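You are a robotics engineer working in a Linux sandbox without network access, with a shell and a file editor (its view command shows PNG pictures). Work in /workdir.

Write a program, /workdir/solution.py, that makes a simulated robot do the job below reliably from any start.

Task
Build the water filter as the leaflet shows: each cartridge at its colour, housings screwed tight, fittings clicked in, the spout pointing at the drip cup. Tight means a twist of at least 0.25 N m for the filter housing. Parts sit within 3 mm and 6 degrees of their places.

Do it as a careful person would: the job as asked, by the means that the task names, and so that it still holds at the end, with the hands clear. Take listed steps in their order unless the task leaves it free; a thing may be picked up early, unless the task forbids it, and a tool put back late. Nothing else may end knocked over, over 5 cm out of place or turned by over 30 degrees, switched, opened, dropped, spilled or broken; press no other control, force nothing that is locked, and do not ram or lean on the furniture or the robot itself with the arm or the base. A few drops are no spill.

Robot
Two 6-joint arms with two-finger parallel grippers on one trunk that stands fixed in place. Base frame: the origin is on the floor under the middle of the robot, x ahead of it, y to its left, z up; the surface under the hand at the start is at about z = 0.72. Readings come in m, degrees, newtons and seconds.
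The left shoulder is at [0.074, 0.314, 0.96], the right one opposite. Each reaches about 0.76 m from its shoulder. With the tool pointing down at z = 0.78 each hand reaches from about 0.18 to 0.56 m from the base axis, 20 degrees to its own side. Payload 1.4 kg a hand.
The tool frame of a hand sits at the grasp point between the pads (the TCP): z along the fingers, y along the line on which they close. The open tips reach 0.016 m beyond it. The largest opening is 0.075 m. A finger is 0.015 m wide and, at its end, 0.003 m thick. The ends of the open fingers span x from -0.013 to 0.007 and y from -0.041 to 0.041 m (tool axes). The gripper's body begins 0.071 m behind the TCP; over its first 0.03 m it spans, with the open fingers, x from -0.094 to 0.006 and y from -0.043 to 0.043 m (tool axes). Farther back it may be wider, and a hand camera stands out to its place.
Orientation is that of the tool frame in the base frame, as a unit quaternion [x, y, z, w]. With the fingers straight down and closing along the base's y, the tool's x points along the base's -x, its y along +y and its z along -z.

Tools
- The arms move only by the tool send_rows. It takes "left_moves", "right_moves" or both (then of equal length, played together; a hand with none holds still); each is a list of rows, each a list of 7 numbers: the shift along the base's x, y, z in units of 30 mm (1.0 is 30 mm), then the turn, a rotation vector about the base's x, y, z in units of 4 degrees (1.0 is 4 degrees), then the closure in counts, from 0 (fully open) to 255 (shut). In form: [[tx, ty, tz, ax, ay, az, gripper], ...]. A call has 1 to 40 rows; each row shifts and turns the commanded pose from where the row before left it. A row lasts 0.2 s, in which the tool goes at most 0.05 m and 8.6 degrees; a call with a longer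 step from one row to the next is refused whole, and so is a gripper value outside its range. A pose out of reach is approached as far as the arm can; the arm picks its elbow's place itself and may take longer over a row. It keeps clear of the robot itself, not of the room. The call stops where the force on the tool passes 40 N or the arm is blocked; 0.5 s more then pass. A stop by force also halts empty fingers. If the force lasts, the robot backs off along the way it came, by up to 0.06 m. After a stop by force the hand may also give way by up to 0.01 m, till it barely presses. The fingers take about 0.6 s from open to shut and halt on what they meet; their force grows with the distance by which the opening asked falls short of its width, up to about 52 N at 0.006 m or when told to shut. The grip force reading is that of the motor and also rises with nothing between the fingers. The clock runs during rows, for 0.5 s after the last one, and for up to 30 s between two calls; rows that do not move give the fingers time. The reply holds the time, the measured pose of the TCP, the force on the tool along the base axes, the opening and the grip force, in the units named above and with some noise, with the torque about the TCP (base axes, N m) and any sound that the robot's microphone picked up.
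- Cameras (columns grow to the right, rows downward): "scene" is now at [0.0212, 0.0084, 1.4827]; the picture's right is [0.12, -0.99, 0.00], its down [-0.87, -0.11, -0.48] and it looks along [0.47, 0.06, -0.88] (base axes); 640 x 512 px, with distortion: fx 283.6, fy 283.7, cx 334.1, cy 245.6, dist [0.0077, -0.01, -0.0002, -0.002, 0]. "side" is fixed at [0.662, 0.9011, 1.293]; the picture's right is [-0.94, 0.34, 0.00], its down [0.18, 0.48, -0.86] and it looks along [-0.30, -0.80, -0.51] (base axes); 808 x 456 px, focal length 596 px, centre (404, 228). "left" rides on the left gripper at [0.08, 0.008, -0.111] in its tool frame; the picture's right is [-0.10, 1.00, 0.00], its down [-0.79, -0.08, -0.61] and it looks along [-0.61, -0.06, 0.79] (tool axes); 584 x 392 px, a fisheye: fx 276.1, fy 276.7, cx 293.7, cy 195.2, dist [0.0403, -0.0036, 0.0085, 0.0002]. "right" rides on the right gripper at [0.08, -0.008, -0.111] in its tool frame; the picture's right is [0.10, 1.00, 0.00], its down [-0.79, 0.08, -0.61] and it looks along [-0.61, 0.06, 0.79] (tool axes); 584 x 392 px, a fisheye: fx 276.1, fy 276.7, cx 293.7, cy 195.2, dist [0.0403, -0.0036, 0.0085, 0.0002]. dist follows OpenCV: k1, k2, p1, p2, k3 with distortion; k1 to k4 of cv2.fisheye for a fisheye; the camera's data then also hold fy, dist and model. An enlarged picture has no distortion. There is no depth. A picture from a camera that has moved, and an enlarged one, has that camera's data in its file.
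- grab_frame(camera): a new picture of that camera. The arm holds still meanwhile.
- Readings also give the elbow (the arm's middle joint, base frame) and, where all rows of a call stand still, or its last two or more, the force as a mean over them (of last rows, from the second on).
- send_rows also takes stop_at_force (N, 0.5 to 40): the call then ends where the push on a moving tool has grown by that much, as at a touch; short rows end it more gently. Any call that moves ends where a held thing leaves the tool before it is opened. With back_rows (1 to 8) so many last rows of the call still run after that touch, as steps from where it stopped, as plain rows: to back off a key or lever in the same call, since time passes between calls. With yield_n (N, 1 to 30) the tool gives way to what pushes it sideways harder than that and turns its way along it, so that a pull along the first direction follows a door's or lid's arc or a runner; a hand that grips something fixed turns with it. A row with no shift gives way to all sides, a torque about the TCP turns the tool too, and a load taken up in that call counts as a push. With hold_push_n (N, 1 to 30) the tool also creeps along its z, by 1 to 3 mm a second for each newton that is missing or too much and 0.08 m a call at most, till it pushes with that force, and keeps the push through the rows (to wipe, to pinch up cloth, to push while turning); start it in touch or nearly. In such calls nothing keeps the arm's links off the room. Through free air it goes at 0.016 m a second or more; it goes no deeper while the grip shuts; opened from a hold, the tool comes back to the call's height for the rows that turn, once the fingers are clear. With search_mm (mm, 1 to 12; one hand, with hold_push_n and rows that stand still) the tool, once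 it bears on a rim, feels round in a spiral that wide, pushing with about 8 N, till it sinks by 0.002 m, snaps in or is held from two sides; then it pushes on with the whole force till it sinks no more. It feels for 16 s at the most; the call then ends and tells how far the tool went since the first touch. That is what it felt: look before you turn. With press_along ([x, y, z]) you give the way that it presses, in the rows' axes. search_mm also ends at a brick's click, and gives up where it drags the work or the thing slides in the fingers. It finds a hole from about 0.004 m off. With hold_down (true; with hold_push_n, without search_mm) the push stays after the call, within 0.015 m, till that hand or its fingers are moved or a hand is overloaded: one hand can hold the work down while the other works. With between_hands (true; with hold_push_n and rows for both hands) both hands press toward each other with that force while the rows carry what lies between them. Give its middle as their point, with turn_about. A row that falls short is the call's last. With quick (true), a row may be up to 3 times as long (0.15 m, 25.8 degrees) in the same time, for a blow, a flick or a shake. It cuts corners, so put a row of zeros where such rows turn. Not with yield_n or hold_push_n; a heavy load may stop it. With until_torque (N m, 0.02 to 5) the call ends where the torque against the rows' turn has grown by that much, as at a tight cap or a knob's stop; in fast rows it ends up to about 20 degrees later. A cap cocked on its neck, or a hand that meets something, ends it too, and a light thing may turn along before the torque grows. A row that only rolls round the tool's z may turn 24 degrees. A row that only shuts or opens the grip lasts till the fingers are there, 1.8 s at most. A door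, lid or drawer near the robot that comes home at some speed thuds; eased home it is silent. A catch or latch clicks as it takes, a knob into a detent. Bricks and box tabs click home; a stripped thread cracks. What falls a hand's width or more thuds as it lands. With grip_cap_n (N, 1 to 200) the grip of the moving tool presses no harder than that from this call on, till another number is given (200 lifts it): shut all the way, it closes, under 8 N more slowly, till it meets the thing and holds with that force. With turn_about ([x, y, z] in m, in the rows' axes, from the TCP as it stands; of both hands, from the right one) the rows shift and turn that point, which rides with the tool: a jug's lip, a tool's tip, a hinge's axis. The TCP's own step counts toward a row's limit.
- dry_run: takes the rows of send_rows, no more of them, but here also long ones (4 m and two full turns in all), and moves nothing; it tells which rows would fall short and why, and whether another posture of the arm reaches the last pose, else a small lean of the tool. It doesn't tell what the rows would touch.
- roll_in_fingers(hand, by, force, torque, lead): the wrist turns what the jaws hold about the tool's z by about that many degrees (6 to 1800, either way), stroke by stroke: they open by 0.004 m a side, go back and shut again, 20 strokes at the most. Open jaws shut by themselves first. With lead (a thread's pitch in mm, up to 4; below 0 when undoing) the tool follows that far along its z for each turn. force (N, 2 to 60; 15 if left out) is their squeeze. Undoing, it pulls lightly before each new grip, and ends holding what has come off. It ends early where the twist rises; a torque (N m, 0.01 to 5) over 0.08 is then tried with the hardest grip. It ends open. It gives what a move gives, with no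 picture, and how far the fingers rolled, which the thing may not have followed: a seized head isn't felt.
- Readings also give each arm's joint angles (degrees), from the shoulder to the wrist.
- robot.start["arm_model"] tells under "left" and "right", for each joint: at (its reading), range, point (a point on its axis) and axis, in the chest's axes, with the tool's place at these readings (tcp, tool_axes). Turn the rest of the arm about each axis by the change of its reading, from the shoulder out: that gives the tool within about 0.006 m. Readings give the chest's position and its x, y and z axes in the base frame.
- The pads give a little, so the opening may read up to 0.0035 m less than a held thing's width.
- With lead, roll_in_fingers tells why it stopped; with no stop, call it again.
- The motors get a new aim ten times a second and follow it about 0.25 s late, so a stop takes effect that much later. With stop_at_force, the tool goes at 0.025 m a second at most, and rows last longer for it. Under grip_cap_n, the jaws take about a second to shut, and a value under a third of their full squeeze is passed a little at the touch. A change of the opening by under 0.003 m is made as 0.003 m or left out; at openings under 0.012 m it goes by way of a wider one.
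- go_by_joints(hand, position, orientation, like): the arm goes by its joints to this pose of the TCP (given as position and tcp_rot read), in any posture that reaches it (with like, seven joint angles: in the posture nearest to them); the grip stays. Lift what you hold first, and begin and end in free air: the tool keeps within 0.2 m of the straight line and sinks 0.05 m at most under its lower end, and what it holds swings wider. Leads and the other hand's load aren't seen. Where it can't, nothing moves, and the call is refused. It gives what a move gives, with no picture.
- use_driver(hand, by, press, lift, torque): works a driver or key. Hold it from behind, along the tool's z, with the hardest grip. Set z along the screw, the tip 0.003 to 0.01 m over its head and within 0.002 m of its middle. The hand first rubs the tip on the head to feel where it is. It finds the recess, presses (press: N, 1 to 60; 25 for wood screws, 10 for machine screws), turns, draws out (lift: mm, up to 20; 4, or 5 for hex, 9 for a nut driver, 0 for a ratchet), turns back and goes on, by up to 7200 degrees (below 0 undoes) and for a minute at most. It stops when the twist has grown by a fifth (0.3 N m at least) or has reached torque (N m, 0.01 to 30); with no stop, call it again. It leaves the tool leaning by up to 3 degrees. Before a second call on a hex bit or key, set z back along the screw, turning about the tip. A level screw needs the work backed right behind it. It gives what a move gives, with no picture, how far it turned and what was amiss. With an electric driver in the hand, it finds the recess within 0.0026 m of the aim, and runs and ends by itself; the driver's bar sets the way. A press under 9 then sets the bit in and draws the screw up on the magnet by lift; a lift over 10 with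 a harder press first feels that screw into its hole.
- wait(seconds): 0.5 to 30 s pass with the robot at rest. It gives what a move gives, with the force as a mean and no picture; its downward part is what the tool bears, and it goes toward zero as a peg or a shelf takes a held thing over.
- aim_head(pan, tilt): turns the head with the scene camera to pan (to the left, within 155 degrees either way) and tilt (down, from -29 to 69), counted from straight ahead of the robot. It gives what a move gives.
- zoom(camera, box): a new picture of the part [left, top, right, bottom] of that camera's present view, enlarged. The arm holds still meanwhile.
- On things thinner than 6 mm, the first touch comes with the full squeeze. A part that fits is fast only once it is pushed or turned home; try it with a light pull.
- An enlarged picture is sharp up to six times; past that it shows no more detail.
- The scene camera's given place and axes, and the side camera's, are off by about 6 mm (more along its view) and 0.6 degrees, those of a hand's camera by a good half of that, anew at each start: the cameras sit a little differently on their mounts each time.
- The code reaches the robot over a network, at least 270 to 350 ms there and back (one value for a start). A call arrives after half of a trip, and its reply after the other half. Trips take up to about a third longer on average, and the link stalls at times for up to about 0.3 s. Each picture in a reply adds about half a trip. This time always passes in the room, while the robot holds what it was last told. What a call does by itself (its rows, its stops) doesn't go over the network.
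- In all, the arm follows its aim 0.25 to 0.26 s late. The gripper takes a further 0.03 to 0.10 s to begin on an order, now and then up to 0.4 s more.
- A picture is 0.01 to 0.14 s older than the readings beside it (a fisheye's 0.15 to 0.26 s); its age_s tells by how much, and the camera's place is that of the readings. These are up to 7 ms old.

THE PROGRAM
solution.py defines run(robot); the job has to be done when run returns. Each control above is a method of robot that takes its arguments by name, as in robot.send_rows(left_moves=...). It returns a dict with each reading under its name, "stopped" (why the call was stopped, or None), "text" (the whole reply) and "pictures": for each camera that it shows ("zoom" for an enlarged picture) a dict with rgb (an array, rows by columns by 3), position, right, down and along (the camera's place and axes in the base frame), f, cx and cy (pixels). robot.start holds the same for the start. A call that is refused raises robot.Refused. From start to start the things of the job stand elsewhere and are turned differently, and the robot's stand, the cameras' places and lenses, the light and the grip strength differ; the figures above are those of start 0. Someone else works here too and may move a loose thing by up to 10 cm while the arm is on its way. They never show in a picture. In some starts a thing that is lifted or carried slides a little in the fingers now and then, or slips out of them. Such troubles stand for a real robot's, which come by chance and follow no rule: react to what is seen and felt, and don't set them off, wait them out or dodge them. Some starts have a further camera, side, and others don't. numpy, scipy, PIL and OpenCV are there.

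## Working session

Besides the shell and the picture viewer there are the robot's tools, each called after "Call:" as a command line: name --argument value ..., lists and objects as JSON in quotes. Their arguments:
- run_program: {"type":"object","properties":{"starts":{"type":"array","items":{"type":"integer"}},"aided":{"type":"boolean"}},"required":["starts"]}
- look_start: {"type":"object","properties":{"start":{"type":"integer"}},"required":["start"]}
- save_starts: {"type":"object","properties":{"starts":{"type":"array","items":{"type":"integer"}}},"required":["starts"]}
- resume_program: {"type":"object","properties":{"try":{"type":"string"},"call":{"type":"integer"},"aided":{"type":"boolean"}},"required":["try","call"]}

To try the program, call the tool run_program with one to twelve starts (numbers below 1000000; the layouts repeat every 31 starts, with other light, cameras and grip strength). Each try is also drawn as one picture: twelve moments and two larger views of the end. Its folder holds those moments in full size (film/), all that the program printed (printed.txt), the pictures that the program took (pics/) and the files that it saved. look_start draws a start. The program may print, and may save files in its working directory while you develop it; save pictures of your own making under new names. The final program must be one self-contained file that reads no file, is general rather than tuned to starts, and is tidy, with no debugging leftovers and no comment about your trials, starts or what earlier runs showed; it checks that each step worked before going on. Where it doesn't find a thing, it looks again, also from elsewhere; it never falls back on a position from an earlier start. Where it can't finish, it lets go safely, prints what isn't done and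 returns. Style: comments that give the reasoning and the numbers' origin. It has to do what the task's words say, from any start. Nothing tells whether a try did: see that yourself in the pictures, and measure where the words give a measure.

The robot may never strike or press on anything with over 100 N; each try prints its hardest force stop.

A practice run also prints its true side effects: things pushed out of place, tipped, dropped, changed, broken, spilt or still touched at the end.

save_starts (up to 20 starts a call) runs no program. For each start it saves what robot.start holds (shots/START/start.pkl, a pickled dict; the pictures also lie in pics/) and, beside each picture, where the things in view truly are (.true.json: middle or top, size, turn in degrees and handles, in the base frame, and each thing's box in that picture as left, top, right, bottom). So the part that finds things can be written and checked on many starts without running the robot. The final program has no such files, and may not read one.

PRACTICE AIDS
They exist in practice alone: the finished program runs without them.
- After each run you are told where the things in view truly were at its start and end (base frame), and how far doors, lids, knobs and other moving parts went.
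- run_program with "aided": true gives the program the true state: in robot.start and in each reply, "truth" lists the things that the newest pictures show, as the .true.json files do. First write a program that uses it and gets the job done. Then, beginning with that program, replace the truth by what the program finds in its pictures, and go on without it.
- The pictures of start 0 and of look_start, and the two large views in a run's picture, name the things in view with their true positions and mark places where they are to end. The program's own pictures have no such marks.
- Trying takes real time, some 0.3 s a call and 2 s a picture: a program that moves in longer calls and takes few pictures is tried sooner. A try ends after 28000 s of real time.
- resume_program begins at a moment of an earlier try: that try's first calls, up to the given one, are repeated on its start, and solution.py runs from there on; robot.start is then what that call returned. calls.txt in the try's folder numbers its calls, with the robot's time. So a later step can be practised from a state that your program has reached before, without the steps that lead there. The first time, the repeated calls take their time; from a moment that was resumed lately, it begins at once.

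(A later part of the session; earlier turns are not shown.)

```bash
cd /workdir && cat src/c_fit.py src/d_shapes.py
```

```text
from a_geom import *

# ----------------------------------------------------------------------------------------------
# Fitting a known shape to the edges in a picture
# ----------------------------------------------------------------------------------------------
# Edges are looked for in log RGB, where a step is the same under any light or colour cast. Each
# edge of a shape names the mix of channels that is higher on its inner side; ANY takes both signs.
NONE, ANY, BRIGHT, DARK, BLUE, RED, ORANGE, GREEN, YELLOW = range(9)
MIXES = np.array([[0, 0, 0], [1 / 3, 1 / 3, 1 / 3], [1 / 3, 1 / 3, 1 / 3], [-1 / 3, -1 / 3, -1 / 3],
                  [-1, 0, 1], [1, -1, 0], [1, 0, -1], [-.5, 1, -.5], [.5, .5, -1]], np.float32)
HALF_STEP = 0.15    # a step of this height counts half as much as a perfect one


class Shape:
    """Edges and solids of a thing in its own frame; all lengths are given in mm."""

    def __init__(self, spacing=3.0):
        self.spacing = spacing
        self.rows = []      # point, tangent, inner side, two face normals, mix as outline / as crease
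        self.flanks = []    # rings on round walls: their outline depends on the viewpoint
        self.boxes = []
        self.drums = []

    def edge(self, points, tangent, inner, face1, face2, outline, crease):
        columns = [np.broadcast_to(np.asarray(a, float), points.shape)
                   for a in (points * MM, tangent, inner, face1, face2)]
        self.rows.append(np.hstack(columns + [np.tile([outline, crease], (len(points), 1))]))

    def line(self, p, q, face1, face2, outline, crease=NONE, inner=None):
        p, q = np.array(p, float), np.array(q, float)
        n = max(2, int(round(norm(q - p) / self.spacing)))
        points = p + (np.arange(n)[:, None] + 0.5) / n * (q - p)
        inner = -(np.array(face1) + face2) if inner is None else inner
        self.edge(points, unit(q - p), inner, face1, face2, outline, crease)

    def patch(self, x0, x1, y0, y1, z, mix):
        """A coloured rectangle on a level face."""
        for p, q, inner in (((x0, y0), (x1, y0), Y), ((x0, y1), (x1, y1), -Y),
                            ((x0, y0), (x0, y1), X), ((x1, y0), (x1, y1), -X)):
            self.line((*p, z), (*q, z), Z, Z, NONE, mix, inner)

    def rim(self, r, z, face1, face2, outline, crease, inner, at=(0, 0)):
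        """A circle between two faces; their normals and the inner side are (radial, axial) pairs."""
        n = max(16, int(round(2 * np.pi * r / self.spacing)))
        a = (np.arange(n) + 0.5) * 2 * np.pi / n
        radial = np.stack([np.cos(a), np.sin(a), 0 * a], 1)
        face1, face2, inner = (v[0] * radial + v[1] * Z for v in (face1, face2, inner))
        self.edge([*at, z] + r * radial, np.cross(Z, radial), inner, face1, face2, outline, crease)

    def top_rim(self, r, z, wall, outline, crease, at=(0, 0)):
        """The rim of a top face, outer (wall 1) or inner (wall -1); the mixes are those of the top."""
        self.rim(r, z, (0, 1), (wall, 0), outline, crease, (-wall, 0), at)

    def band(self, r, z, mix, toward):
        """A change of colour round a wall; the mix lies above (toward 1) or below (-1) it."""
        self.rim(r, z, (1, 0), (1, 0), NONE, mix, (0, toward))

    def flank(self, p, q, r0, r1, mix):
        """A round wall between two points of its axis."""
        p, q = np.array(p, float), np.array(q, float)
        n = max(2, int(round(norm(q - p) / self.spacing)))
        for s in (np.arange(n) + 0.5) / n:
            self.flanks.append([*(p + s * (q - p)) * MM, *unit(q - p), (r0 + s * (r1 - r0)) * MM, mix])

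    def lathe(self, mix, *profile):
        """The outline of a turned profile of (r, z) points that has the material on its left."""
        points = np.array(profile, float)
        normals = unit(np.diff(points, axis=0))[:, ::-1] * [1, -1]
        for (r, z), before, after in zip(points[1:], normals, normals[1:]):
            if before[0] * after[1] > before[1] * after[0]:
                self.rim(r, z, before, after, mix, NONE, -(before + after))
        for (r0, z0), (r1, z1), normal in zip(points, points[1:], normals):
            if normal[0] > 0.9 and z1 - z0 > 2:
                self.flank((0, 0, z0), (0, 0, z1), r0, r1, mix)

    def outline_box(self, x, y, z0, z1, mix, corner=0.0):
        """The outline of an upright box with half widths x and y, leaving out its round corners."""
        for s in (1, -1):
            for z, cap in ((z0, -Z), (z1, Z)):
                self.line((corner - x, s * y, z), (x - corner, s * y, z), cap, s * Y, mix)
                self.line((s * x, corner - y, z), (s * x, y - corner, z), cap, s * X, mix)
            for t in (1, -1):
                u, v = s * (x - 0.3 * corner), t * (y - 0.3 * corner)
                self.line((u, v, z0), (u, v, z1), s * X, t * Y, mix)

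    def box(self, low, high):
        self.boxes.append(np.array([low, high], float) * MM)

    def drum(self, x, y, r, z0, z1, hollow=False):
        self.drums.append((x * MM, y * MM, r * MM, z0 * MM, z1 * MM, hollow))

    def close(self):
        self.rows = np.vstack(self.rows) if self.rows else np.zeros((0, 17))
        self.flanks = np.array(self.flanks).reshape(-1, 8)
        return self

    def hides(self, eye, points, grow):
        """Which points lie behind the solids, grown by `grow`, as seen from the eye (own frame)."""
        d = points - eye
        d = np.where(np.abs(d) < 1e-9, 1e-9, d)
        hidden = np.zeros(len(points), bool)
        for low, high in self.boxes:
            t0, t1 = (low - grow - eye) / d, (high + grow - eye) / d
            enter, leave = np.minimum(t0, t1).max(1), np.maximum(t0, t1).min(1)
            hidden |= (enter < leave) & (enter < 1) & (leave > 0)
        a = d[:, 0] ** 2 + d[:, 1] ** 2
        for x, y, r, z0, z1, hollow in self.drums:
            ox, oy = eye[0] - x, eye[1] - y
            b = ox * d[:, 0] + oy * d[:, 1]
            square = b * b - a * (ox * ox + oy * oy - (r + grow) ** 2)
            root = np.sqrt(np.maximum(square, 0))
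            t0, t1 = (-b - root) / a, (-b + root) / a
            s0, s1 = (z0 - grow - eye[2]) / d[:, 2], (z1 + grow - eye[2]) / d[:, 2]
            s0, s1 = np.maximum(np.minimum(s0, s1), 0), np.minimum(np.maximum(s0, s1), 1)
            if hollow:
                hidden |= (square > 0) & (((t0 > s0) & (t0 < s1)) | ((t1 > s0) & (t1 < s1)))
            else:
                hidden |= (square > 0) & (np.maximum(t0, s0) < np.minimum(t1, s1))
        return hidden

    def seen_from(self, eye):
        """Points, tangents, inner sides and mixes of the edges, and which of them face the eye."""
        rows = self.rows
        toward = unit(eye - rows[:, :3])
        facing = [(toward * rows[:, k:k + 3]).sum(1) for k in (9, 12)]
        both = (facing[0] > 0.12) & (facing[1] > 0.12)
        one = facing[0] * facing[1] < 0
        mix = np.where(both, rows[:, 16], np.where(one, rows[:, 15], NONE))
        parts = [(rows[:, :3], rows[:, 3:6], rows[:, 6:9], mix)]
        if len(self.flanks):
            centre, axis, r, mix = np.split(self.flanks, [3, 6, 7], axis=1)
            across = eye - centre
            across -= axis * (across * axis).sum(1, keepdims=True)
            cosine = np.minimum(r / np.linalg.norm(across, axis=1, keepdims=True), 1)
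            across = unit(across)
            for side in (1, -1):
                out = across * cosine + side * np.cross(axis, across) * np.sqrt(1 - cosine ** 2)
                parts.append((centre + r * out, axis, -out, mix[:, 0]))
        points, tangents, inner, mix = (np.concatenate(c) for c in zip(*parts))
        end_on = np.abs((unit(points - eye) * tangents).sum(1)) > 0.95
        shown = (mix != NONE) & ~end_on & ~self.hides(eye, points, -0.5 * MM)
        return points, tangents, inner, mix.astype(int), shown


class View:
    """An undistorted picture and the pose (right, down, along) of its camera."""

    def __init__(self, picture, T):
        self.rgb = picture["rgb"]
        self.f = picture["f"]
        self.centre = np.array([picture["cx"], picture["cy"]]) - 0.5
        self.size = np.array(self.rgb.shape[1::-1])
        self.T = T
        self.covers = []    # (shape, pose, margin) of what may stand in front of other things
        self.log = np.log(self.rgb.astype(np.float32) + 12)     # the offset tames noise in the dark
        self.slopes = {}

    @property
    def eye(self):
        return self.T[:3, 3]

    def project(self, points):
        c = (np.asarray(points, float) - self.eye) @ self.T[:3, :3]
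        return c[..., :2] / np.maximum(c[..., 2:], 1e-3) * self.f + self.centre

    def rays(self, pixels):
        xy = (np.asarray(pixels, float) - self.centre) / self.f
        return np.concatenate([xy, np.ones_like(xy[..., :1])], -1) @ self.T[:3, :3].T

    def at_height(self, pixels, z):
        d = self.rays(pixels)
        return self.eye + d * (z - self.eye[2]) / np.minimum(d[..., 2:], -0.02)

    def shows(self, points, margin=2):
        """Which points lie in the picture with nothing known in front of them."""
        u = self.project(points)
        shown = np.all((u > margin) & (u < self.size - 1 - margin), axis=1)
        for shape, T, grow in self.covers:
            back = inv(T)
            shown[shown] = ~shape.hides(apply(back, self.eye), apply(back, points[shown]), grow)
        return shown

    def slope(self, level):
        """Gradients at a level of the image pyramid, scaled to read as the height of a step."""
        if level not in self.slopes:
            image = self.log
            for _ in range(level):
                image = cv2.pyrDown(image)
            image = cv2.GaussianBlur(image, (0, 0), 0.8)
            self.slopes[level] = [cv2.Sobel(image, -1, i, 1 - i, scale=0.4) for i in (1, 0)]
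        return self.slopes[level]


class Outline:
    """The edges of a shape as a view should show them, and how a nudge of the shape moves them."""

    def __init__(self, view, shape, T, most=400):
        points, tangents, inner, mix, shown = shape.seen_from(apply(inv(T), view.eye))
        points = apply(T, points)
        self.possible = int(shown.sum())
        shown[shown] = view.shows(points[shown])
        self.index = np.flatnonzero(shown)
        self.count = len(self.index)
        if self.count > most:
            self.index = self.index[np.linspace(0, self.count - 1, most).astype(int)]
        points, self.mix = points[self.index], mix[self.index]
        self.view = view
        self.pixels = view.project(points)
        R = view.T[:3, :3]
        depth = (points - view.eye) @ R[:, 2]
        xy = (self.pixels - view.centre) / view.f
        move = (R.T[None, :2] - xy[:, :, None] * R[:, 2]) * (view.f / depth)[:, None, None]
        along, inward = (np.einsum("nij,nj->ni", move, v[self.index] @ T[:3, :3].T)
                         for v in (tangents, inner))
        normal = unit(along)[:, ::-1] * [1, -1]
        self.normal = normal * np.where((normal * inward).sum(1) < 0, -1, 1)[:, None]
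        # The shapes are good to about 0.2 mm, which is more than a pixel in a close view.
        self.grain = max(1.0, 0.2 * MM * view.f / np.median(depth)) if self.count else 1.0
        self.motion = np.concatenate([move, np.cross((points - T[:3, 3])[:, None], move)], 2)

    def steps(self, pixels, level):
        """Height of the expected step at the given places (one row of them for each edge point)."""
        grid = (pixels / 2 ** level).astype(np.float32)
        mixes = MIXES[self.mix]
        step = sum(np.einsum("nkc,nc->nk", cv2.remap(g, grid, None, cv2.INTER_LINEAR),
                             mixes * self.normal[:, i:i + 1].astype(np.float32))
                   for i, g in enumerate(self.view.slope(level)))
        return np.where((self.mix == ANY)[:, None], np.abs(step), np.maximum(step, 0))

    def match(self, reach):
        """Distance to the best edge across each edge point, and how clear that edge is."""
        level = int(np.clip(np.log2(reach / 4), 0, 3))
        offsets = np.linspace(-reach - 2 ** level, reach + 2 ** level, 25)
        step = self.steps(self.pixels[:, None] + offsets[:, None] * self.normal[:, None], level)
        peak = (step[:, 1:-1] >= step[:, :-2]) & (step[:, 1:-1] > step[:, 2:])
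        clear = step[:, 1:-1] / (step[:, 1:-1] + HALF_STEP) * peak
        k = np.argmax(clear * np.exp(-(offsets[1:-1] / reach) ** 2), axis=1)
        n = np.arange(len(k))
        left, top, right = step[n, k], step[n, k + 1], step[n, k + 2]
        between = np.clip(0.5 * (left - right) / np.minimum(left - 2 * top + right, -1e-6), -1, 1)
        return offsets[k + 1] + between * (offsets[1] - offsets[0]), clear[n, k]


class Fit:
    """A fitted pose T with its covariance; `support` is the share of edges found where it puts them."""

    def __init__(self, T, cov, support=0.0, count=0, share=0.0):
        self.T, self.cov, self.support, self.count, self.share = T, cov, support, count, share


def search(view, shape, T, cov):
    """Coarse stage of a fit: random nudges drawn ever closer round the best ones so far."""
    draw = np.random.default_rng(0)
    prior, information = T, np.linalg.inv(cov)
    for _ in range(7):
        outline = Outline(view, shape, T, most=120)
        if outline.count < 8:
            break
        width = np.sqrt(np.einsum("nia,ab,nib->", outline.motion, cov, outline.motion) / len(outline.mix))
        if width < 1.5:
            break
        nudges = draw.standard_normal((500, 6)) @ np.linalg.cholesky(cov).T
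        nudges[0] = 0
        pixels = outline.pixels[:, None] + (outline.motion @ nudges.T).transpose(0, 2, 1)
        step = outline.steps(pixels, int(np.clip(np.log2(width / 3), 0, 3)))
        total = nudges + difference(T, prior)
        score = (step / (step + 2 * HALF_STEP)).mean(0) - 0.002 * ((total @ information) * total).sum(1)
        best = nudges[np.argsort(-score)[:12]]
        T = nudged(T, best[:3].mean(0))
        cov = 0.2 * cov + 0.8 * np.cov(best.T)
    return T


def fit(view, shape, T, cov, coarse=True):
    """The pose near T (uncertain by cov) at which the shape's edges meet those of the picture."""
    prior, information = T, np.linalg.inv(cov)
    if coarse:
        T = search(view, shape, T, cov)
    for reach in (6, 4, 3, 2, 2):
        outline = Outline(view, shape, T)
        if outline.count < 8:
            return Fit(prior, cov)
        reach *= outline.grain
        gap, clear = outline.match(reach)
        J = np.einsum("ni,nia->na", outline.normal, outline.motion)
        away = difference(T, prior)
        d = np.zeros(6)
        for _ in range(4):
            # Neighbouring points err together, so all of them count as about 60 readings to 0.5 px.
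            weight = clear / (1 + ((gap - J @ d) / (0.35 * reach)) ** 2) * min(1, 60 / len(gap))
            weight /= (0.5 * outline.grain) ** 2
            total = (J.T * weight) @ J + information
            d = np.linalg.solve(total, (J.T * weight) @ gap - information @ away)
        T = nudged(T, d)
    found = (np.abs(gap - J @ d) < 1.2 * outline.grain) & (clear > 0.25)
    return Fit(T, np.linalg.inv(total), float(found.mean()), outline.count, outline.count / outline.possible)
from c_fit import *

TABLE = 0.72
COLLAR_X, COLLAR_Y, DECK, COLLAR_TOP = (-88, 0, 88), 30, 36, 53
SOCKET_Y, SHELF = -50, 14
SOCKETS = {"nipple": (-112, 31.5, 5.4), "spout": (45, 43.5, 6.4), "knob": (112, 31.5, 5.4)}   # x, top, bore


def base_shape():
    s = Shape()
    for x, mix in zip(COLLAR_X, (BLUE, DARK, ORANGE)):
        s.patch(x - 23.9, x + 23.9, -16.3, -3.5, DECK, mix)
        s.top_rim(20.95, COLLAR_TOP, -1, BRIGHT, BRIGHT, (x, COLLAR_Y))
        s.top_rim(3.5, 60, 1, NONE, BRIGHT, (x, COLLAR_Y))
        s.drum(x, COLLAR_Y, 21.5, DECK, COLLAR_TOP, hollow=True)
        s.drum(x, COLLAR_Y, 5, DECK, 58.5)
    for x, top, bore in SOCKETS.values():
        s.top_rim(bore, top, -1, BRIGHT, BRIGHT, (x, SOCKET_Y))
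        s.top_rim(10.9, top, 1, ANY, BRIGHT, (x, SOCKET_Y))
        s.flank((x, SOCKET_Y, SHELF + 3), (x, SOCKET_Y, top), 10.9, 10.9, DARK)
        s.drum(x, SOCKET_Y, 10.9, SHELF, top)
    s.spacing = 8
    s.line((-135, 79, DECK - 0.6), (135, 79, DECK - 0.6), Z, Y, BRIGHT)
    for side in (1, -1):
        s.line((side * 139.2, -15, DECK - 0.6), (side * 139.2, 75, DECK - 0.6), Z, side * X, BRIGHT)
        s.line((side * 139.2, -75, SHELF - 1), (side * 139.2, -25, SHELF - 1), Z, side * X, BRIGHT)
    s.box((-139, -20, 0), (139, 79, DECK - 0.5))
    s.box((-139, -80, 0), (139, 0, SHELF - 1))
    return s.close()


BASE = base_shape()
```

```bash
cd /workdir && cat src/e_arm.py
```

```text
from b_kin import *
from c_fit import *

# ----------------------------------------------------------------------------------------------
# One arm: its calibration, its camera and its motion
# ----------------------------------------------------------------------------------------------
OPEN = 0.075
# How far a joint's aim must lead it before it moves; the shoulder's grows with the weight on it.
DEAD_BAND = np.array([0.22, 0.45, 0.55, 0.55, 0.5, 0.45]) * DEG
DEAD_BAND_PER_NM = np.array([0, 0.05, 0.02, 0, 0, 0]) * DEG
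# What the readings miss, with the size to expect: joint offsets, sag per N m, gear play, the place
# of the arm's foot, and the place of the camera on the wrist.
OFFSET, SAG, PLAY, FOOT, WRIST = (slice(6 * k, 6 * k + 6) for k in range(5))
ERROR_MEAN = np.r_[np.zeros(6), [0, .05, .03, .25, .3, .05], [.2, .05, .03, .04, .09, .05], np.zeros(12)] * DEG
ERROR_SIZE = np.r_[np.array([1, .7, 1, 2, 2, 2, .01, .04, .15, .25, .3, .2] + [.04] * 6) * DEG,
                   [4 * MM] * 3, [.7 * DEG] * 3, [4 * MM] * 3, [.5 * DEG, .5 * DEG, 1.5 * DEG]]


def camera_pose(picture):
    axes = np.array([picture["right"], picture["down"], picture["along"]]).T
    return pose(Rotation.from_matrix(axes).as_matrix(), picture["position"])


def about(point, origin):
    """Matrix that restates a nudge about `origin` as a nudge about `point`."""
    M = np.eye(6)
    M[:3, 3:] = -skew(point - origin)
    return M


class Arm:
    """Poses are true ones in the room unless they are called nominal; q are the motors' angles."""

    def __init__(self, robot, hand):
        self.robot, self.hand = robot, hand
        start = robot.start
        model = start["arm_model"][hand]
        tool = pose(Rotation.from_matrix(np.array(model["tool_axes"]).T).as_matrix(),
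                    np.add(model["tcp"], start["chest position"]))
        self.lens = {k: start["pictures"][hand][k] for k in ("f", "fy", "cx", "cy", "dist")}
        self.frame = np.array(start["pictures"][hand]["rgb"].shape[1::-1])
        self.nominal_mount = inv(tool) @ camera_pose(start["pictures"][hand])
        self.fingers = np.eye(4)        # the true TCP from the one that the camera's mount implies
        self.error, self.error_cov = ERROR_MEAN.copy(), np.diag(ERROR_SIZE ** 2)
        self.aim = backward(hand, tool)
        self.closure = 0.0
        self.side = np.zeros(6)         # the side of its play that each gear rests on
        self.q = self.aim
        self.heard = ""
        self.read(start)

    # ---- what the readings say

    def read(self, reply):
        """Takes in a reply. The joint readings are coarse, so the tool's pose refines them."""
        hand, s = self.hand, SIDE[self.hand]
        a = reply[hand + "_joint angles"]
        q = np.array([-s * a[0], a[1], a[3] - 90, a[4], s * (a[5] - 90), -s * a[6]]) * DEG
        T = pose(Rotation.from_quat(reply[hand + "_tcp_rot"]).as_matrix(), reply[hand + "_position"])
        weights = 1 / np.r_[[0.1 * MM] * 3, [0.06 * DEG] * 3, [0.04 * DEG] * 6]
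        rows = np.vstack([jacobian(hand, q, T[:3, 3]), np.eye(6)]) * weights[:, None]
        q += np.linalg.lstsq(rows, np.r_[difference(T, forward(hand, q)), np.zeros(6)] * weights)[0]
        self.side = np.clip(self.side - (q - self.q) / (0.25 * DEG), -1, 1)
        self.q = q
        self.force = np.array(reply[hand + "_force"])
        self.torque = np.array(reply[hand + "_ft_torque"])
        self.opening = reply[hand + "_opening"]
        self.squeeze = reply[hand + "_finger_force"]

    def slack(self, q, side):
        """How far each link stands from its motor."""
        e = self.error
        return e[OFFSET] + e[SAG] * weight_torques(self.hand, q) + e[PLAY] * side

    @property
    def foot(self):
        there = pose(None, waist(self.hand))
        return nudged(there, self.error[FOOT]) @ inv(there)

    @property
    def wrist(self):
        return nudged(np.eye(4), self.error[WRIST])

    @property
    def mount(self):
        """The camera in the frame of the true TCP."""
        return inv(self.fingers) @ self.nominal_mount

    def tcp_at(self, q, side=0):
        return self.foot @ forward(self.hand, q + self.slack(q, side)) @ self.wrist @ self.fingers

    @property
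    def tcp(self):
        return self.tcp_at(self.q, self.side)

    def links_for(self, T):
        return backward(self.hand, inv(self.foot) @ T @ inv(self.wrist @ self.fingers))

    def joints_for(self, T):
        """Motor angles for a stack of poses, good to a few tenths of a degree."""
        return self.links_for(T) - self.slack(np.array([0, 20, 0, 50, 0, 0]) * DEG, 0)

    def exact_joints_for(self, T, side=0):
        links = self.links_for(T)
        return links - self.slack(links - self.error[OFFSET], side)

    def error_jacobian(self, q, side, point):
        """Nudge about a point that each error gives to what the hand sees."""
        links = q + self.slack(q, side)
        J = jacobian(self.hand, links, apply(inv(self.foot), point))
        T = self.foot @ forward(self.hand, links)
        return np.hstack([J, J * weight_torques(self.hand, q), J * side, about(point, waist(self.hand)),
                          about(point, T[:3, 3]) @ np.kron(np.eye(2), T[:3, :3])])

    def doubt(self, point):
        """Covariance of where this hand's camera sees a thing at a point."""
        J = self.error_jacobian(self.q, self.side, point)
        M = about(point, self.tcp[:3, 3])
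        return J @ self.error_cov @ J.T + M @ spread(0.5 * MM, 0.15 * DEG) @ M.T

    # ---- the camera

    def window(self, points):
        """The box of the fisheye picture whose enlargement covers the points."""
        c = apply(inv(self.tcp @ self.mount), points)
        xy = np.clip(c[:, :2] / np.maximum(c[:, 2:], 0.02), -1.7, 1.7)
        low, high = xy.min(0), xy.max(0)
        middle, half = (low + high) / 2, max((high - low).max() / 2, 0.18)
        lens = self.lens
        K = np.array([[lens["f"], 0, lens["cx"]], [0, lens["fy"], lens["cy"]], [0, 0, 1]])
        dist = np.array(lens["dist"], float)
        # The enlargement is the square round the undistorted box, so a flat box sets it. One that
        # is held back by the picture's edge is widened until the square takes everything in.
        for _ in range(12):
            ends = cv2.fisheye.distortPoints(np.array([[middle - [half, 0], middle + [half, 0]]]), K, dist)[0]
            left, right = np.clip(ends[:, 0], [0, 40], [self.frame[0] - 40, self.frame[0]])
            row = np.clip(ends[:, 1].mean(), 10, self.frame[1] - 10)
            got = cv2.fisheye.undistortPoints(np.array([[[left, row], [right, row]]]), K, dist)[0]
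            if got[:, 1].mean() - (got[1, 0] - got[0, 0]) / 2 < low[1] + 0.02:
                break
            half *= 1.1
        return [float(v) for v in (left, row - 10, right, row + 10)]

    def shoot(self, points):
        """An enlarged picture that takes in the points."""
        picture = self.robot.zoom(camera=self.hand, box=self.window(points))["pictures"]["zoom"]
        q = backward(self.hand, camera_pose(picture) @ inv(self.nominal_mount))
        view = View(picture, self.tcp_at(q, self.side) @ self.mount)
        view.q, view.side = q, self.side
        return view

    # ---- motion

    def send(self, aims, **options):
        """Sends the motors through a list of aims. Returns why it stopped early, if it did."""
        for first in range(0, len(aims), 40):
            part = np.array([self.aim] + list(aims[first:first + 40]))
            T = forward(self.hand, part)
            rows = [[*(difference(b, a) / np.repeat([30 * MM, 4 * DEG], 3)).tolist(), self.closure]
                    for a, b in zip(T, T[1:])]
            reply = self.robot.send_rows(**{self.hand + "_moves": rows}, **options)
            self.read(reply)
            self.aim = part[-1]
            self.heard += reply["text"]
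            if reply["stopped"] or "out of reach" in reply["text"]:
                self.aim = self.q       # a call that ends early leaves the aim where the arm is
                return reply["stopped"] or "out of reach"
        return None

    def paced(self, corners, speed):
        """Aims along a joint path that starts and ends gently, at most `speed` (m/s) fast."""
        corners = np.array([self.aim] + list(corners))
        fine = np.concatenate([np.linspace(a, b, 12, endpoint=False) for a, b in zip(corners, corners[1:])]
                              + [corners[-1:]])
        T = forward(self.hand, fine)
        shift = np.linalg.norm(np.diff(T[:, :3, 3], axis=0), axis=1)
        turn = Rotation.from_matrix(T[1:, :3, :3] @ T[:-1, :3, :3].transpose(0, 2, 1)).magnitude()
        # A row lasts 0.2 s and may go 0.05 m and 8.6 degrees.
        rows = np.r_[0, np.cumsum(np.maximum(shift / (0.2 * speed), turn / min(7 * DEG, speed * 0.75)) + 1e-9)]
        steps = np.ones(int(np.ceil(rows[-1])) + (2 if rows[-1] > 2 else 0))
        if len(steps) > 4:
            steps[[0, 1, -2, -1]] = 0.33, 0.67, 0.67, 0.33
        marks = np.cumsum(steps) / steps.sum() * rows[-1]
        return np.stack([np.interp(marks, rows, fine[:, j]) for j in range(6)], 1)

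    def dead_band(self, q):
        return DEAD_BAND + DEAD_BAND_PER_NM * np.abs(weight_torques(self.hand, q))

    def follow(self, corners, speed=0.18, **options):
        """Goes through joint angles, each aim led by the friction that its joint has to overcome."""
        aims, lead, before = [], self.aim - self.q, self.q
        for q in corners:
            way, band = q - before, self.dead_band(q)
            wanted = np.sign(way) * band
            lead = lead + (wanted - lead) * np.clip(np.abs(way) / (0.15 * DEG), 0, 1)
            if not aims:
                aims.append(before + lead)
            aims.append(q + lead)
            before = q
        return self.send(self.paced(aims, speed), **options)

    def line(self, T, start=None):
        """Joint angles along the straight way to a pose."""
        start = self.tcp if start is None else start
        d = difference(T, start)
        n = int(max(norm(d[:3]) / 0.015, norm(d[3:]) / (5 * DEG))) + 1
        side = -np.sign(self.exact_joints_for(T) - self.q)
        return [self.exact_joints_for(nudged(start, d * k / n), side) for k in range(1, n + 1)]

    def glide(self, T, speed=0.08, **options):
        return self.follow(self.line(T), speed, **options)

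    def settle(self, T, point=None, tolerance=(0.6 * MM, 0.6 * MM, 1.0 * MM), turn=1.0 * DEG, tries=8):
        """Nudges the joints until a point (tool frame) lies where pose T would put it.

        The joints stick and slip by some tenths of a degree, so each round moves only the few that
        do the most good, and the turn is allowed to stay a little off."""
        point = np.zeros(3) if point is None else point
        scale = np.r_[tolerance, [turn] * 3]
        for attempt in range(tries + 1):
            now = self.tcp
            miss = np.r_[apply(T, point) - apply(now, point), difference(T, now)[3:]] / scale
            if np.abs(miss).max() < 1 or attempt == tries:
                return np.abs(miss).max() < 1
            J = jacobian(self.hand, self.q, apply(now, point)) / scale[:, None]
            lead, band = self.aim - self.q, self.dead_band(self.q)
            best = None
            for mask in range(1, 64):
                used = (mask >> np.arange(6)) & 1 > 0
                way = np.zeros(6)
                way[used] = np.linalg.lstsq(J[:, used], miss)[0]
                scatter = np.where(way * lead > 0, 0.1, 0.16) * DEG * used
                cost = norm(miss - J @ way) ** 2 + norm(J * scatter) ** 2 * 0.25
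                if best is None or cost < best[0]:
                    best = cost, way
            way = best[1]
            push = np.maximum(np.sign(way) * lead, 0.65 * band)
            self.send([np.where(way != 0, self.q + way + np.sign(way) * push, self.q + 0.6 * lead)])

    def grip(self, width, **options):
        """Asks for an opening and waits for the fingers."""
        self.closure = float(np.clip(255 * (1 - width / OPEN), 0, 255))
        return self.send([self.aim], **options)


def calibrate(arm, sightings, base, base_free):
    """Fits the arm's errors so that all its sightings of the base agree. Returns the base's pose,
    which is fitted along (flat on the table) if it is free."""
    flat = -np.eye(6)[:, [0, 1, 5]] * base_free
    for _ in range(4):
        total = np.diag(np.r_[ERROR_SIZE, 0.1, 0.1, 0.5] ** -2.0)
        pull = np.r_[(ERROR_MEAN - arm.error) / ERROR_SIZE ** 2, np.zeros(3)]
        for q, side, seen, cov in sightings:
            tcp = arm.tcp_at(q, side)
            miss = difference(tcp @ arm.mount @ seen, base)
            J = np.hstack([arm.error_jacobian(q, side, base[:3, 3]), flat])
            M = about(base[:3, 3], tcp[:3, 3])
            weight = np.linalg.inv(cov + M @ spread(0.4 * MM, 0.1 * DEG) @ M.T)
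            total += J.T @ weight @ J
            pull -= J.T @ weight @ miss
        step = np.linalg.solve(total, pull)
        arm.error = arm.error + step[:-3]
        base = nudged(base, -flat @ step[-3:])
    arm.error_cov = np.linalg.inv(total)[:-3, :-3]
    return base
```

```bash
cd /workdir && cat dev/x2.py dev/hooks.py dev/build.py dev/shapes1.py dev/util.py dev/lay.py dev/sheet.py
```

```text
def ball(c,r): return np.array(c)+r*np.vstack([np.eye(3),-np.eye(3)])
def candidates(arm,B,n,rng,far=.45,zs=(.95,1.03),box=((.2,.48),(-.08,.3))):
    h=arm.hand;s=SIDE[h];cand=[]
    for _ in range(40):
        N=2000
        p=np.stack([rng.uniform(*box[0],N),rng.uniform(*box[1],N)*s,rng.uniform(*zs,N)],1);d=p-waist(h)
        T=poses(attitude(np.arctan2(d[:,1],d[:,0])+rng.uniform(-70,70,N)*DEG,rng.uniform(-15,50,N)*DEG,rng.uniform(-70,70,N)*DEG),p);q=arm.joints_for(T)
        C=T@arm.mount;c=np.einsum('nji,nj->ni',C[:,:3,:3],B-C[:,:3,3]);_,pl,_=chain(h,np.nan_to_num(q))
        ok=np.all(q>LOW+6*DEG,1)&np.all(q<HIGH-6*DEG,1)&(c[:,2]>0)&(abs(c[:,0]/c[:,2])<.6)&(c[:,1]/c[:,2]>-.9)&(c[:,1]/c[:,2]<-.25)&(C[:,2,3]>.94)&(np.linalg.norm(c,axis=1)<far)&(pl[:,4,1]>-.34)&(C[:,1,3]>-.38)
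        cand+=list(q[ok])
        if len(cand)>n: break
    return cand[:n]
def run(robot):
    truth=robot.start['truth']
    t=[t for t in truth if 'base' in t['name']][0]
    base=pose(spin(2,t['yaw']*DEG),np.array(t['centre'])*[1,1,0]+[0,0,.72]);B=base[:3,3]+[0,0,.03]
    A={h:Arm(robot,h) for h in SIDE};log=dict(views=[],fingers=[],close=[],calib=[],sight={},truth=truth,start=robot.start['pictures'])
    park={h:pose(attitude(-10*s*DEG,20*DEG),[0.25,0.27*s,1.02]) for h,s in SIDE.items()}
    for h in SIDE: A[h].follow([A[h].joints_for(park[h])])
    corners=apply(base,[[x,y,.03] for x in (-.16,.16) for y in (-.1,.1)])
    first=abs(t['centre'][0]-.483)+abs(t['centre'][1]-.079)<.002
    for h,s in SIDE.items():
        arm=A[h];S=[];rng=np.random.default_rng(1);cand=candidates(arm,B,150,rng)
        Js=[arm.error_jacobian(q,np.zeros(6),B)/np.r_[[.6*MM]*3,[.15*DEG]*3][:,None]*ERROR_SIZE for q in cand];H=np.eye(30);chosen=[]
        for _ in range(10):
            k=int(np.argmax([np.linalg.slogdet(H+J.T@J)[1] for J in Js]));H+=Js[k].T@Js[k];chosen.append(cand[k])
        while chosen:
            q=chosen.pop(int(np.argmin([norm(c-arm.q) for c in chosen])))
            r=arm.follow([q],.25)
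            v=arm.shoot(corners);f=fit(v,BASE,base,arm.doubt(base[:3,3])*2)
            if r or f.support<.6: print(h,r,f.support)
            if f.support>.6: S.append((v.q,v.side,inv(v.T)@f.T,f.cov));calibrate(arm,S,base,False);log['calib'].append(dict(pack(v),hand=h,base=f.T))
        log['sight'][h]=S
        for k,(x,y,z,lean,bear) in enumerate(((.34,.10,1.0,15,-20),(.24,.10,.98,-10,-20),(.24,.33,.98,-10,0),(.42,.33,1.0,20,0),(.44,.22,1.02,32,10))):
            T=pose(attitude(bear*s*DEG,lean*DEG),[x,y*s-(s<0)*(y>.3)*-.05,z]);q=arm.joints_for(T)
            if not np.all(q>LOW): print('skip',k);continue
            r=arm.follow([q],.25)
            if r: print(r)
            for a,b in ((-1.15,.05),(-.05,1.15)):
                v=arm.shoot(apply(arm.tcp@arm.mount,[[a,-.95,1],[b,.25,1]]));log['views'].append(dict(pack(v),hand=h,tcp=arm.tcp,k=k))
            if k in (1,2,3):
                if k==2: arm.grip(.03)
                v=arm.shoot(apply(arm.tcp,[[0,-.065,-.03],[0,.065,-.03],[0,0,.025]]));log['fingers'].append(dict(pack(v),hand=h,tcp=v.T@inv(arm.mount),opening=arm.opening))
                if k==2: arm.grip(OPEN)
        if first:
            pic=robot.start['pictures']['scene'];v=View(dict(rgb=pic['rgb'],f=1698.3,cx=-253.6,cy=350.5),camera_pose(pic))
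            knob=v.at_height(np.array([207,92])*640/380,.734);spout=v.at_height(np.array([207,235])*640/380,.75)
            names={'left':[('grid',(.282,.417,.733),.06),('sed',(.304,.233,.777),.08),('carbon',(.484,.269,.777),.08),('hstand',(.355,.361,.785),.09),('hlie',(.663,.407,.748),.09),('ring',(.312,.158,.734),.05),('leaflet',(.68,.06,.85),.25)],
                   'right':[('cup',(.264,-.138,.73),.06),('rack',(.326,.071,.73),.16),('disc',(.502,-.12,.725),.04),('nipple',(.606,-.161,.73),.04),('knob',knob,.045),('spout',spout+[0,0,.04],.11),('frame',apply(base,[-.0375,-.05,.02]),.07)]}[h]
            for name,c,r in names:
                c=np.array(c);cand=candidates(arm,c,60,rng,far=.36 if r<.2 else .5,zs=(.93,1.0),box=((.2,.54),(-.08,.42)))
                if len(cand)<3: print('few',name);continue
                E=np.array([unit((arm.tcp_at(q)@arm.mount)[:3,3]-c) for q in cand]);ch=[int(np.argmax(E[:,2]))]
                for _ in range(2): ch.append(int(np.argmin((E@E[ch].T).max(1))))
                for k in ch:
                    r_=arm.follow([cand[k]],.25)
                    if r_: print(name,r_)
                    v=arm.shoot(ball(c,r));log['close'].append(dict(pack(v),hand=h,name=name,c=c,doubt=arm.doubt(c)))
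        arm.follow([arm.joints_for(park[h])],.25)
        log[h]=arm.error
    log['base']=base;dump('log',log)
import pickle, time, os, sys
np.set_printoptions(precision=2, suppress=True, linewidth=200)
cv2.setNumThreads(1)
U6=np.repeat([MM,DEG],3)
def dump(name,obj): pickle.dump(obj,open(name+'.pkl','wb'))
def pack(view): return dict(pic=dict(rgb=view.rgb,f=view.f,cx=view.centre[0]+.5,cy=view.centre[1]+.5),T=view.T)
"""build.py [experiment.py|-] : concatenates src/*.py into solution.py; with an argument adds dev hooks"""
import sys,glob,re
parts=[]
for f in sorted(glob.glob('/workdir/src/*.py')):
    t=re.sub(r'^from [a-z]_\w+ import \*\n','',open(f).read(),flags=re.M).strip('\n')
    parts.append(t)
for f in sys.argv[1:2]:
    parts.append(open('/workdir/dev/hooks.py').read())
    if f!='-': parts.append(open(f).read())
open('/workdir/solution.py','w').write('\n\n\n'.join(parts)+'\n')
compile(open('/workdir/solution.py').read(),'solution.py','exec')
import sys;sys.path[:0]=['/workdir/dev']
from util import *
from types import SimpleNamespace as NS
def ring(p):
    p=NS(**p);s=Shape(2.5);c=p.c;s.lathe(RED,(p.ri,4-c),(p.ri,c),(p.ri+c,0),(p.ro-c,0),(p.ro,c),(p.ro,4-c),(p.ro-c,4),(p.ri+c,4),(p.ri,4-c),(p.ri,c));return s.close()
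def disc(p):
    p=NS(**p);s=Shape(2);c=p.c;s.lathe(GREEN,(0,0),(p.r-c,0),(p.r,c),(p.r,p.h-c),(p.r-c,p.h),(0,p.h));s.top_rim(p.ri,p.h-.5,-1,BRIGHT,BRIGHT);s.drum(0,0,p.r,0,p.h-1,True);return s.close()
def cart(mix):
  def f(p):
    p=NS(**p);s=Shape(2.5)
    s.flank((0,0,p.b),(0,0,p.t0),p.r,p.r,mix);s.band(p.r,p.b,mix,1);s.band(p.rc,p.t0,mix,-1);s.top_rim(p.rc,p.t,1,BRIGHT,BRIGHT)
    s.rim(p.rc,0,(0,-1),(1,0),BRIGHT,NONE,(-1,1));s.flank((0,0,p.t+1),(0,0,p.top-2),p.rp,p.rp,ANY);s.top_rim(p.rt,p.top,1,NONE,BRIGHT)
    s.drum(0,0,p.r,0,p.t);s.drum(0,0,p.rc,p.t0,p.t);s.drum(0,0,p.rp-1,p.t,p.top);return s.close()
  return f
def housing(p):
    p=NS(**p);s=Shape(3)
    s.lathe(BLUE,(p.ri,0),(p.ro,0),(p.ro,p.h),(p.rb,p.h));s.lathe(BLUE,(p.rb,p.h+2),(p.rb,p.z1));s.lathe(BLUE,(p.rb,p.z1),(p.r2,p.z2),(p.r3,p.top),(0,p.top))
    s.rim(p.ri,0,(0,-1),(-1,0),NONE,BRIGHT,(1,0));s.top_rim(p.ro,p.h,1,NONE,BRIGHT);s.top_rim(p.ri2,p.h,-1,BLUE,BLUE)
    s.drum(0,0,p.ro-1,0,p.h,True);return s.close()
def stem(s,p):
    s.lathe(ANY,(0,p.s0),(p.rs-1,p.s0),(p.rs,p.s0+1),(p.rs,-.5));s.drum(0,0,p.rs-.5,p.s0+.5,0)
def nipple(p):
    p=NS(**p);s=Shape(1.5);stem(s,p)
    s.lathe(YELLOW,(5,0),(p.r,0),(p.r,p.h),(p.rn,p.h2),(p.rn,p.h3),(p.rb,p.h3+.01),(p.rt,p.top),(0,p.top));s.drum(0,0,p.r,0,p.h);s.drum(0,0,p.rn,0,p.top-3);return s.close()
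def knob(p):
    p=NS(**p);s=Shape(1.5);stem(s,p)
    s.lathe(BLUE,(5,0),(p.r,0),(p.r,p.h),(p.rt,p.top),(0,p.top));s.drum(0,0,p.r,0,p.h);s.drum(0,0,p.rt,0,p.top);return s.close()
def cup(p):
    p=NS(**p);s=Shape(3);s.outline_box(p.x,p.y,0,p.h,DARK,3.5)
    for k in (1,-1):
        s.line((-33,k*p.yi,p.h),(33,k*p.yi,p.h),Z,-k*Y,NONE,BRIGHT,k*Y);s.line((k*p.xi,-19,p.h),(k*p.xi,19,p.h),Z,-k*X,NONE,BRIGHT,k*X)
    return s.close()
def grid(p):
    p=NS(**p);s=Shape(4)
    for k in (1,-1):
        s.line((-p.x,k*p.y,p.h),(p.x,k*p.y,p.h),Z,k*Y,BRIGHT,BRIGHT,-k*Y)
        for x in np.linspace(2-p.x,p.x-2,8): s.line((x+k*p.w,-16,p.h),(x+k*p.w,16,p.h),Z,k*X,BRIGHT,BRIGHT,-k*X)
        s.line((k*p.tx,-8,p.top),(k*p.tx,8,p.top),Z,k*X,NONE,BRIGHT,-k*X)
    s.box((-2.7,-9,p.h),(2.7,9,p.top-.3));return s.close()
def spout(p):
    p=NS(**p);s=Shape(2.5)
    a=np.linspace(0,np.pi,13);path=[(0,0,p.hc+2)]+[(p.R-p.R*np.cos(x),0,p.z1+p.R*np.sin(x)) for x in a]+[(2*p.R,0,p.ze)]
    for u,v in zip(path,path[1:]): s.flank(u,v,p.r,p.r,ANY)
    s.top_rim(p.rc,p.hc,1,ANY,ANY);s.flank((0,0,1),(0,0,p.hc),p.rc,p.rc,ANY);s.rim(p.rc,0,(0,-1),(1,0),ANY,NONE,(-1,1));s.drum(0,0,p.r,0,p.z1);s.drum(0,0,p.rc,0,p.hc);return s.close()
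def block(p):
    p=NS(**p);s=Shape(5)
    for k in (1,-1):
        s.line((-p.x,k*p.y,p.h),(p.x,k*p.y,p.h),Z,k*Y,ANY,BRIGHT,-k*Y);s.line((k*p.x,-p.y,p.h),(k*p.x,p.y,p.h),Z,k*X,ORANGE,BRIGHT,-k*X)
        s.top_rim(p.rh,p.h,-1,BRIGHT,BRIGHT,(k*p.xh,0))
    s.outline_box(p.x,p.yf,0,p.hf,ORANGE);s.box((-p.x,-p.y,0),(p.x,p.y,p.h));return s.close()
def lying(c,yaw,z0):
    R=rot(Z*yaw*DEG)@rot(Y*np.pi/2);return pose(R,np.array(c)-R@[0,0,z0*MM])
def up(c,yaw=0): return pose(rot(Z*yaw*DEG),c)
if __name__=='__main__':
    L,C=closeups();ims=[]
    jobs=[('ring',ring,dict(ri=24.5,ro=28.5,c=.7),up([.312,.158,.732]),(0,1),()),
     ('disc',disc,dict(r=23,h=10,c=1,ri=5.8),up([.502,-.12,.72]),(0,1,2),('r',)),
     ('sed',cart(BLUE),dict(r=18,rc=18.6,b=8,t0=95,t=103,top=115,rp=5,rt=3.8),up([.304,.233,.72]),(0,1,2),('top',)),
     ('hstand',housing,dict(ri=24.5,ri2=24.5,ro=29,h=22,rb=26.5,z1=114,r2=22,z2=125,r3=10,top=130),up([.355,.361,.72]),(0,1,2),('ro','top')),
     ('hlie',housing,dict(ri=24.5,ri2=24.5,ro=29,h=22,rb=26.5,z1=114,r2=22,z2=125,r3=10,top=130),lying([.663,.407,.749],-4,65),(0,2),('ro','top')),
     ('nipple',nipple,dict(s0=-14,rs=5,r=10,h=22,rn=6,h2=24,h3=30,rb=7,rt=5,top=38),lying([.606,-.161,.73],-8,12),(0,2),('r',)),
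     ('knob',knob,dict(s0=-14,rs=5,r=14,h=19,rt=12,top=22),lying([.576,-.246,.734],-104,12),(0,1,2),()),
     ('cup',cup,dict(x=39,y=24.5,h=20,xi=36,yi=21.5),up([.264,-.138,.72],-113),(0,1,2),()),
     ('grid',grid,dict(x=35,y=20.5,h=12,w=2,tx=2.5,top=26),up([.282,.417,.72],81),(0,1,2),()),
     ('spout',spout,dict(hc=18,rc=10,r=5.5,R=28,z1=87,ze=70),up([.422,-.228,.743],89.6),(0,1,2),()),
     ('spout',block,dict(x=98,y=20.5,h=23,rh=5.6,xh=75,yf=26,hf=4),up([.422,-.23,.72],-.6),(0,1,2),())]
    for name,make,p,T,ks,fixed in jobs:
        obs=[]
        for k in ks:
            v=C[name][k];cov=v.doubt+spread(1.2*MM,.2*DEG)
            if name in('hlie','nipple','knob'): cov=cov+spread([1.5*MM,1.5*MM,0],[0,0,4*DEG])
            if name in('cup','grid','spout'): cov=cov+spread(0,[0,0,1*DEG])
            f=fit(v,make(p),T,cov);obs.append([v,f.T,cov])
        q=bundle(make,p,obs,rounds=(6,5,4,3,3,2,2),fixed=fixed,verbose=False)
        print(name,{k:round(x,2) for k,x in q.items()},[round(fit(o[0],make(q),o[1],o[2],False).support,2) for o in obs],[(difference(o[1],T)[:3]/MM).round(1).tolist() for o in obs])
        ims+=[draw(o[0],[(make(q),o[1])],1,1.15) for o in obs]
    sheet(ims,'pics/s.png',6,320)
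import sys,pickle,glob,time
sys.path[:0]=['/workdir/src','/workdir/dev']
from c_fit import *
from sheet import sheet
import k as K
np.set_printoptions(precision=3,suppress=True,linewidth=200)
def campose(p): 
    R=np.array([p['right'],p['down'],p['along']]).T;u,_,v=np.linalg.svd(R);return pose(u@v,p['position'])
def draw(view,items,scale=1,crop=None):
    im=cv2.resize(view.rgb[...,::-1].copy(),None,fx=scale,fy=scale,interpolation=cv2.INTER_CUBIC)
    for it in items:
        shape,T=it[:2]
        o=Outline(view,shape,T,most=2000)
        if o.count==0: continue
        gap,clear=o.match(2*o.grain)
        for u,g,c in zip(o.pixels,gap,clear):
            col=it[2] if len(it)>2 else (0,255,0) if abs(g)<1.2*o.grain and c>.25 else (255,0,255)
            cv2.circle(im,tuple((((u+.5)*scale-.5)*16).astype(int).tolist()),14,col,-1,cv2.LINE_AA,4)
    if crop is not None:
        u=np.vstack([Outline(view,it[0],it[1]).pixels for it in items])*scale
        if len(u):
            c=(u.min(0)+u.max(0))/2;h=(u.max(0)-u.min(0)).max()/2*crop+8
            im=cv2.getRectSubPix(im,(int(2*h),int(2*h)),(float(int(c[0]))+.5,float(int(c[1]))+.5))
    return im
def bundle(make,params,obs,rounds=(8,6,4,3,2,2),fixed=(),verbose=True):
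    "obs: list of [view,T,cov]; fits shape params (dict) and poses"
    names=[k for k in params if k not in fixed];params=dict(params);priors=[o[1] for o in obs]
    for reach in rounds:
        shape=make(params);alts=[];eps=[]
        for k in names:
            for e in (.02,-.02):
                a=make({**params,k:params[k]+e})
                if a.rows.shape==shape.rows.shape and a.flanks.shape==shape.flanks.shape: break
            alts.append(a);eps.append(e)
        H=np.eye(len(names))*0.05;g=np.zeros(len(names));sup=[]
        for o,T0 in zip(obs,priors):
            view,T,cov=o[:3];info=np.linalg.inv(cov)
            for it in range(2):
                ol=Outline(view,shape,T,most=3000);gap,clear=ol.match(reach)
                J=np.einsum('ni,nia->na',ol.normal,ol.motion);w=clear/(1+(gap/(.35*reach))**2)
                A=(J.T*w)@J+info;d=np.linalg.solve(A,(J.T*w)@gap-info@difference(T,T0))
                if it==0: T=nudged(T,d)
            eye=apply(inv(T),view.eye)
            Jp=np.stack([((view.project(apply(T,a.seen_from(eye)[0][ol.index]))-ol.pixels)*ol.normal).sum(1)/e for a,e in zip(alts,eps)],1)
            Bm=(J.T*w)@Jp;H+=(Jp.T*w)@Jp-Bm.T@np.linalg.solve(A,Bm);g+=(Jp.T*w)@gap-Bm.T@d
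            o[1]=nudged(T,d);sup.append(((np.abs(gap)<1.2)&(clear>.25)).mean())
        dp=np.linalg.solve(H,g)
        for k_,x in zip(names,dp): params[k_]+=float(x)
        if verbose: print(reach,np.mean(sup).round(3),np.min(sup).round(2),{k:round(v,2) for k,v in params.items()} if reach==rounds[-1] else '')
    return params
def truthpose(t,zoff=None):
    R=rot(Z*t['yaw']*DEG)@rot(X*t['tilt']*DEG);return pose(R,np.array(t['centre'])-R@[0,0,t['size'][2]/2])
def V(d): 
    v=View(d['pic'],d['T']);return v
def ortho(view,o,u,w,ur,wr,px=600,step=10,gain=1.3):
    "picture of plane o+a*u+b*w (mm ranges), b upward"
    s=px/max(ur[1]-ur[0],wr[1]-wr[0]);a=ur[0]+(np.arange(px)+.5)/s;b=wr[1]-(np.arange(px)+.5)/s
    P=np.asarray(o)+(a[None,:,None]*np.asarray(u)+b[:,None,None]*np.asarray(w))*MM
    im=cv2.remap(view.rgb[...,::-1].copy(),view.project(P).astype(np.float32),None,cv2.INTER_CUBIC)
    im=(255*(im/255.)**(1/gain)).astype(np.uint8);g=im.copy()
    for k in range(int(np.ceil(ur[0]/step)),int(ur[1]//step)+1):
        x=int(round((k*step-ur[0])*s-.5));cv2.line(g,(x,0),(x,px),(255,255,0),1);cv2.putText(im,str(k*step),(x-8,px-4),0,.36,(0,255,255),1);cv2.putText(g,str(k*step),(x-8,px-4),0,.36,(0,255,255),1)
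    for k in range(int(np.ceil(wr[0]/step)),int(wr[1]//step)+1):
        y=int(round((wr[1]-k*step)*s-.5));cv2.line(g,(0,y),(px,y),(255,255,0),1);cv2.putText(im,str(k*step),(1,y+4),0,.36,(0,255,255),1);cv2.putText(g,str(k*step),(1,y+4),0,.36,(0,255,255),1)
    return cv2.addWeighted(im,.65,g,.35,0)
def side(view,o,axis,*a,**k):
    axis=unit(axis);u=unit(np.cross(axis,view.eye-o));return ortho(view,o,u,axis,*a,**k)
def flat(view,o,yaw,*a,**k): R=rot(Z*yaw*DEG);return ortho(view,o,R[:,0],R[:,1],*a,**k)
def tri(views,pix):
    A=np.zeros((3,3));b=np.zeros(3)
    for v,p in zip(views,pix): d=unit(v.rays(p));M=np.eye(3)-np.outer(d,d);A+=M;b+=M@v.eye
    return np.linalg.solve(A,b)
def closeups():
    L=pickle.load(open('/workdir/runs/012_start0/log.pkl','rb'));C={}
    for d in L['close']: v=V(d);v.doubt=d['doubt'];C.setdefault(d['name'],[]).append(v)
    return L,C
import json,glob
def layout(s):
    T={}
    for f in glob.glob(f'/workdir/shots/{s}/pics/*.true.json'):
        for t in json.load(open(f))['things']:
            T[(t['name'],tuple(t['centre']))]=t
    return list(T.values())
if __name__=='__main__':
    import collections,numpy as np
    A=collections.defaultdict(list)
    for s in range(31):
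        L=layout(s)
        for t in L: A[t['name']].append(t['centre']+[t['yaw'],t['tilt']]+t['size'])
        b=[t for t in L if 'base' in t['name']][0]
        print(s,len(L),'base',b['centre'][:2],b['yaw'],'| H',[(t['centre'][0],t['centre'][1],int(t['yaw']) if t['tilt']>30 else 'up') for t in L if 'housing' in t['name']],'| N',[(t['centre'][0],t['centre'][1],t['yaw'],t['tilt']) for t in L if 'nipple' in t['name']])
    np.set_printoptions(precision=3,suppress=True,linewidth=200)
    for k,v in A.items():
        v=np.array(v); print(k,len(v),v.min(0),v.max(0))
import sys,cv2,numpy as np,glob
def sheet(files,out,cols=3,w=640,label=True):
    ims=[]
    for f in files:
        im=cv2.imread(f) if isinstance(f,str) else f
        im=cv2.resize(im,(w,int(round(im.shape[0]*w/im.shape[1]))),interpolation=cv2.INTER_AREA if im.shape[1]>w else cv2.INTER_CUBIC)
        if isinstance(f,str) and label: cv2.putText(im,f.split('/')[-1][:-4],(5,18),0,.55,(0,255,255),1)
        ims.append(im)
    rows=[]
    for i in range(0,len(ims),cols):
        r=ims[i:i+cols];h=max(x.shape[0] for x in r)
        r=[np.vstack([x,np.zeros((h-x.shape[0],w,3),np.uint8)]) for x in r]+[np.zeros((h,w,3),np.uint8)]*(cols-len(r))
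        rows.append(np.hstack(r))
    cv2.imwrite(out,np.vstack(rows))
if __name__=='__main__':
    run=glob.glob(f'/workdir/runs/{int(sys.argv[1]):03d}_*')[0] if sys.argv[1].isdigit() else '/workdir/runs/'+sys.argv[1]
    fs=[]
    for a in sys.argv[4:]:
        lo,hi=(a.split('-')*2)[:2] if '-' not in a else a.split('-')
        for n in range(int(lo),int(hi)+1): fs+=sorted(glob.glob(f'{run}/pics/{n:03d}_*.png'))
    sheet(fs,'/workdir/pics/s.png',int(sys.argv[2]),int(sys.argv[3]))
```

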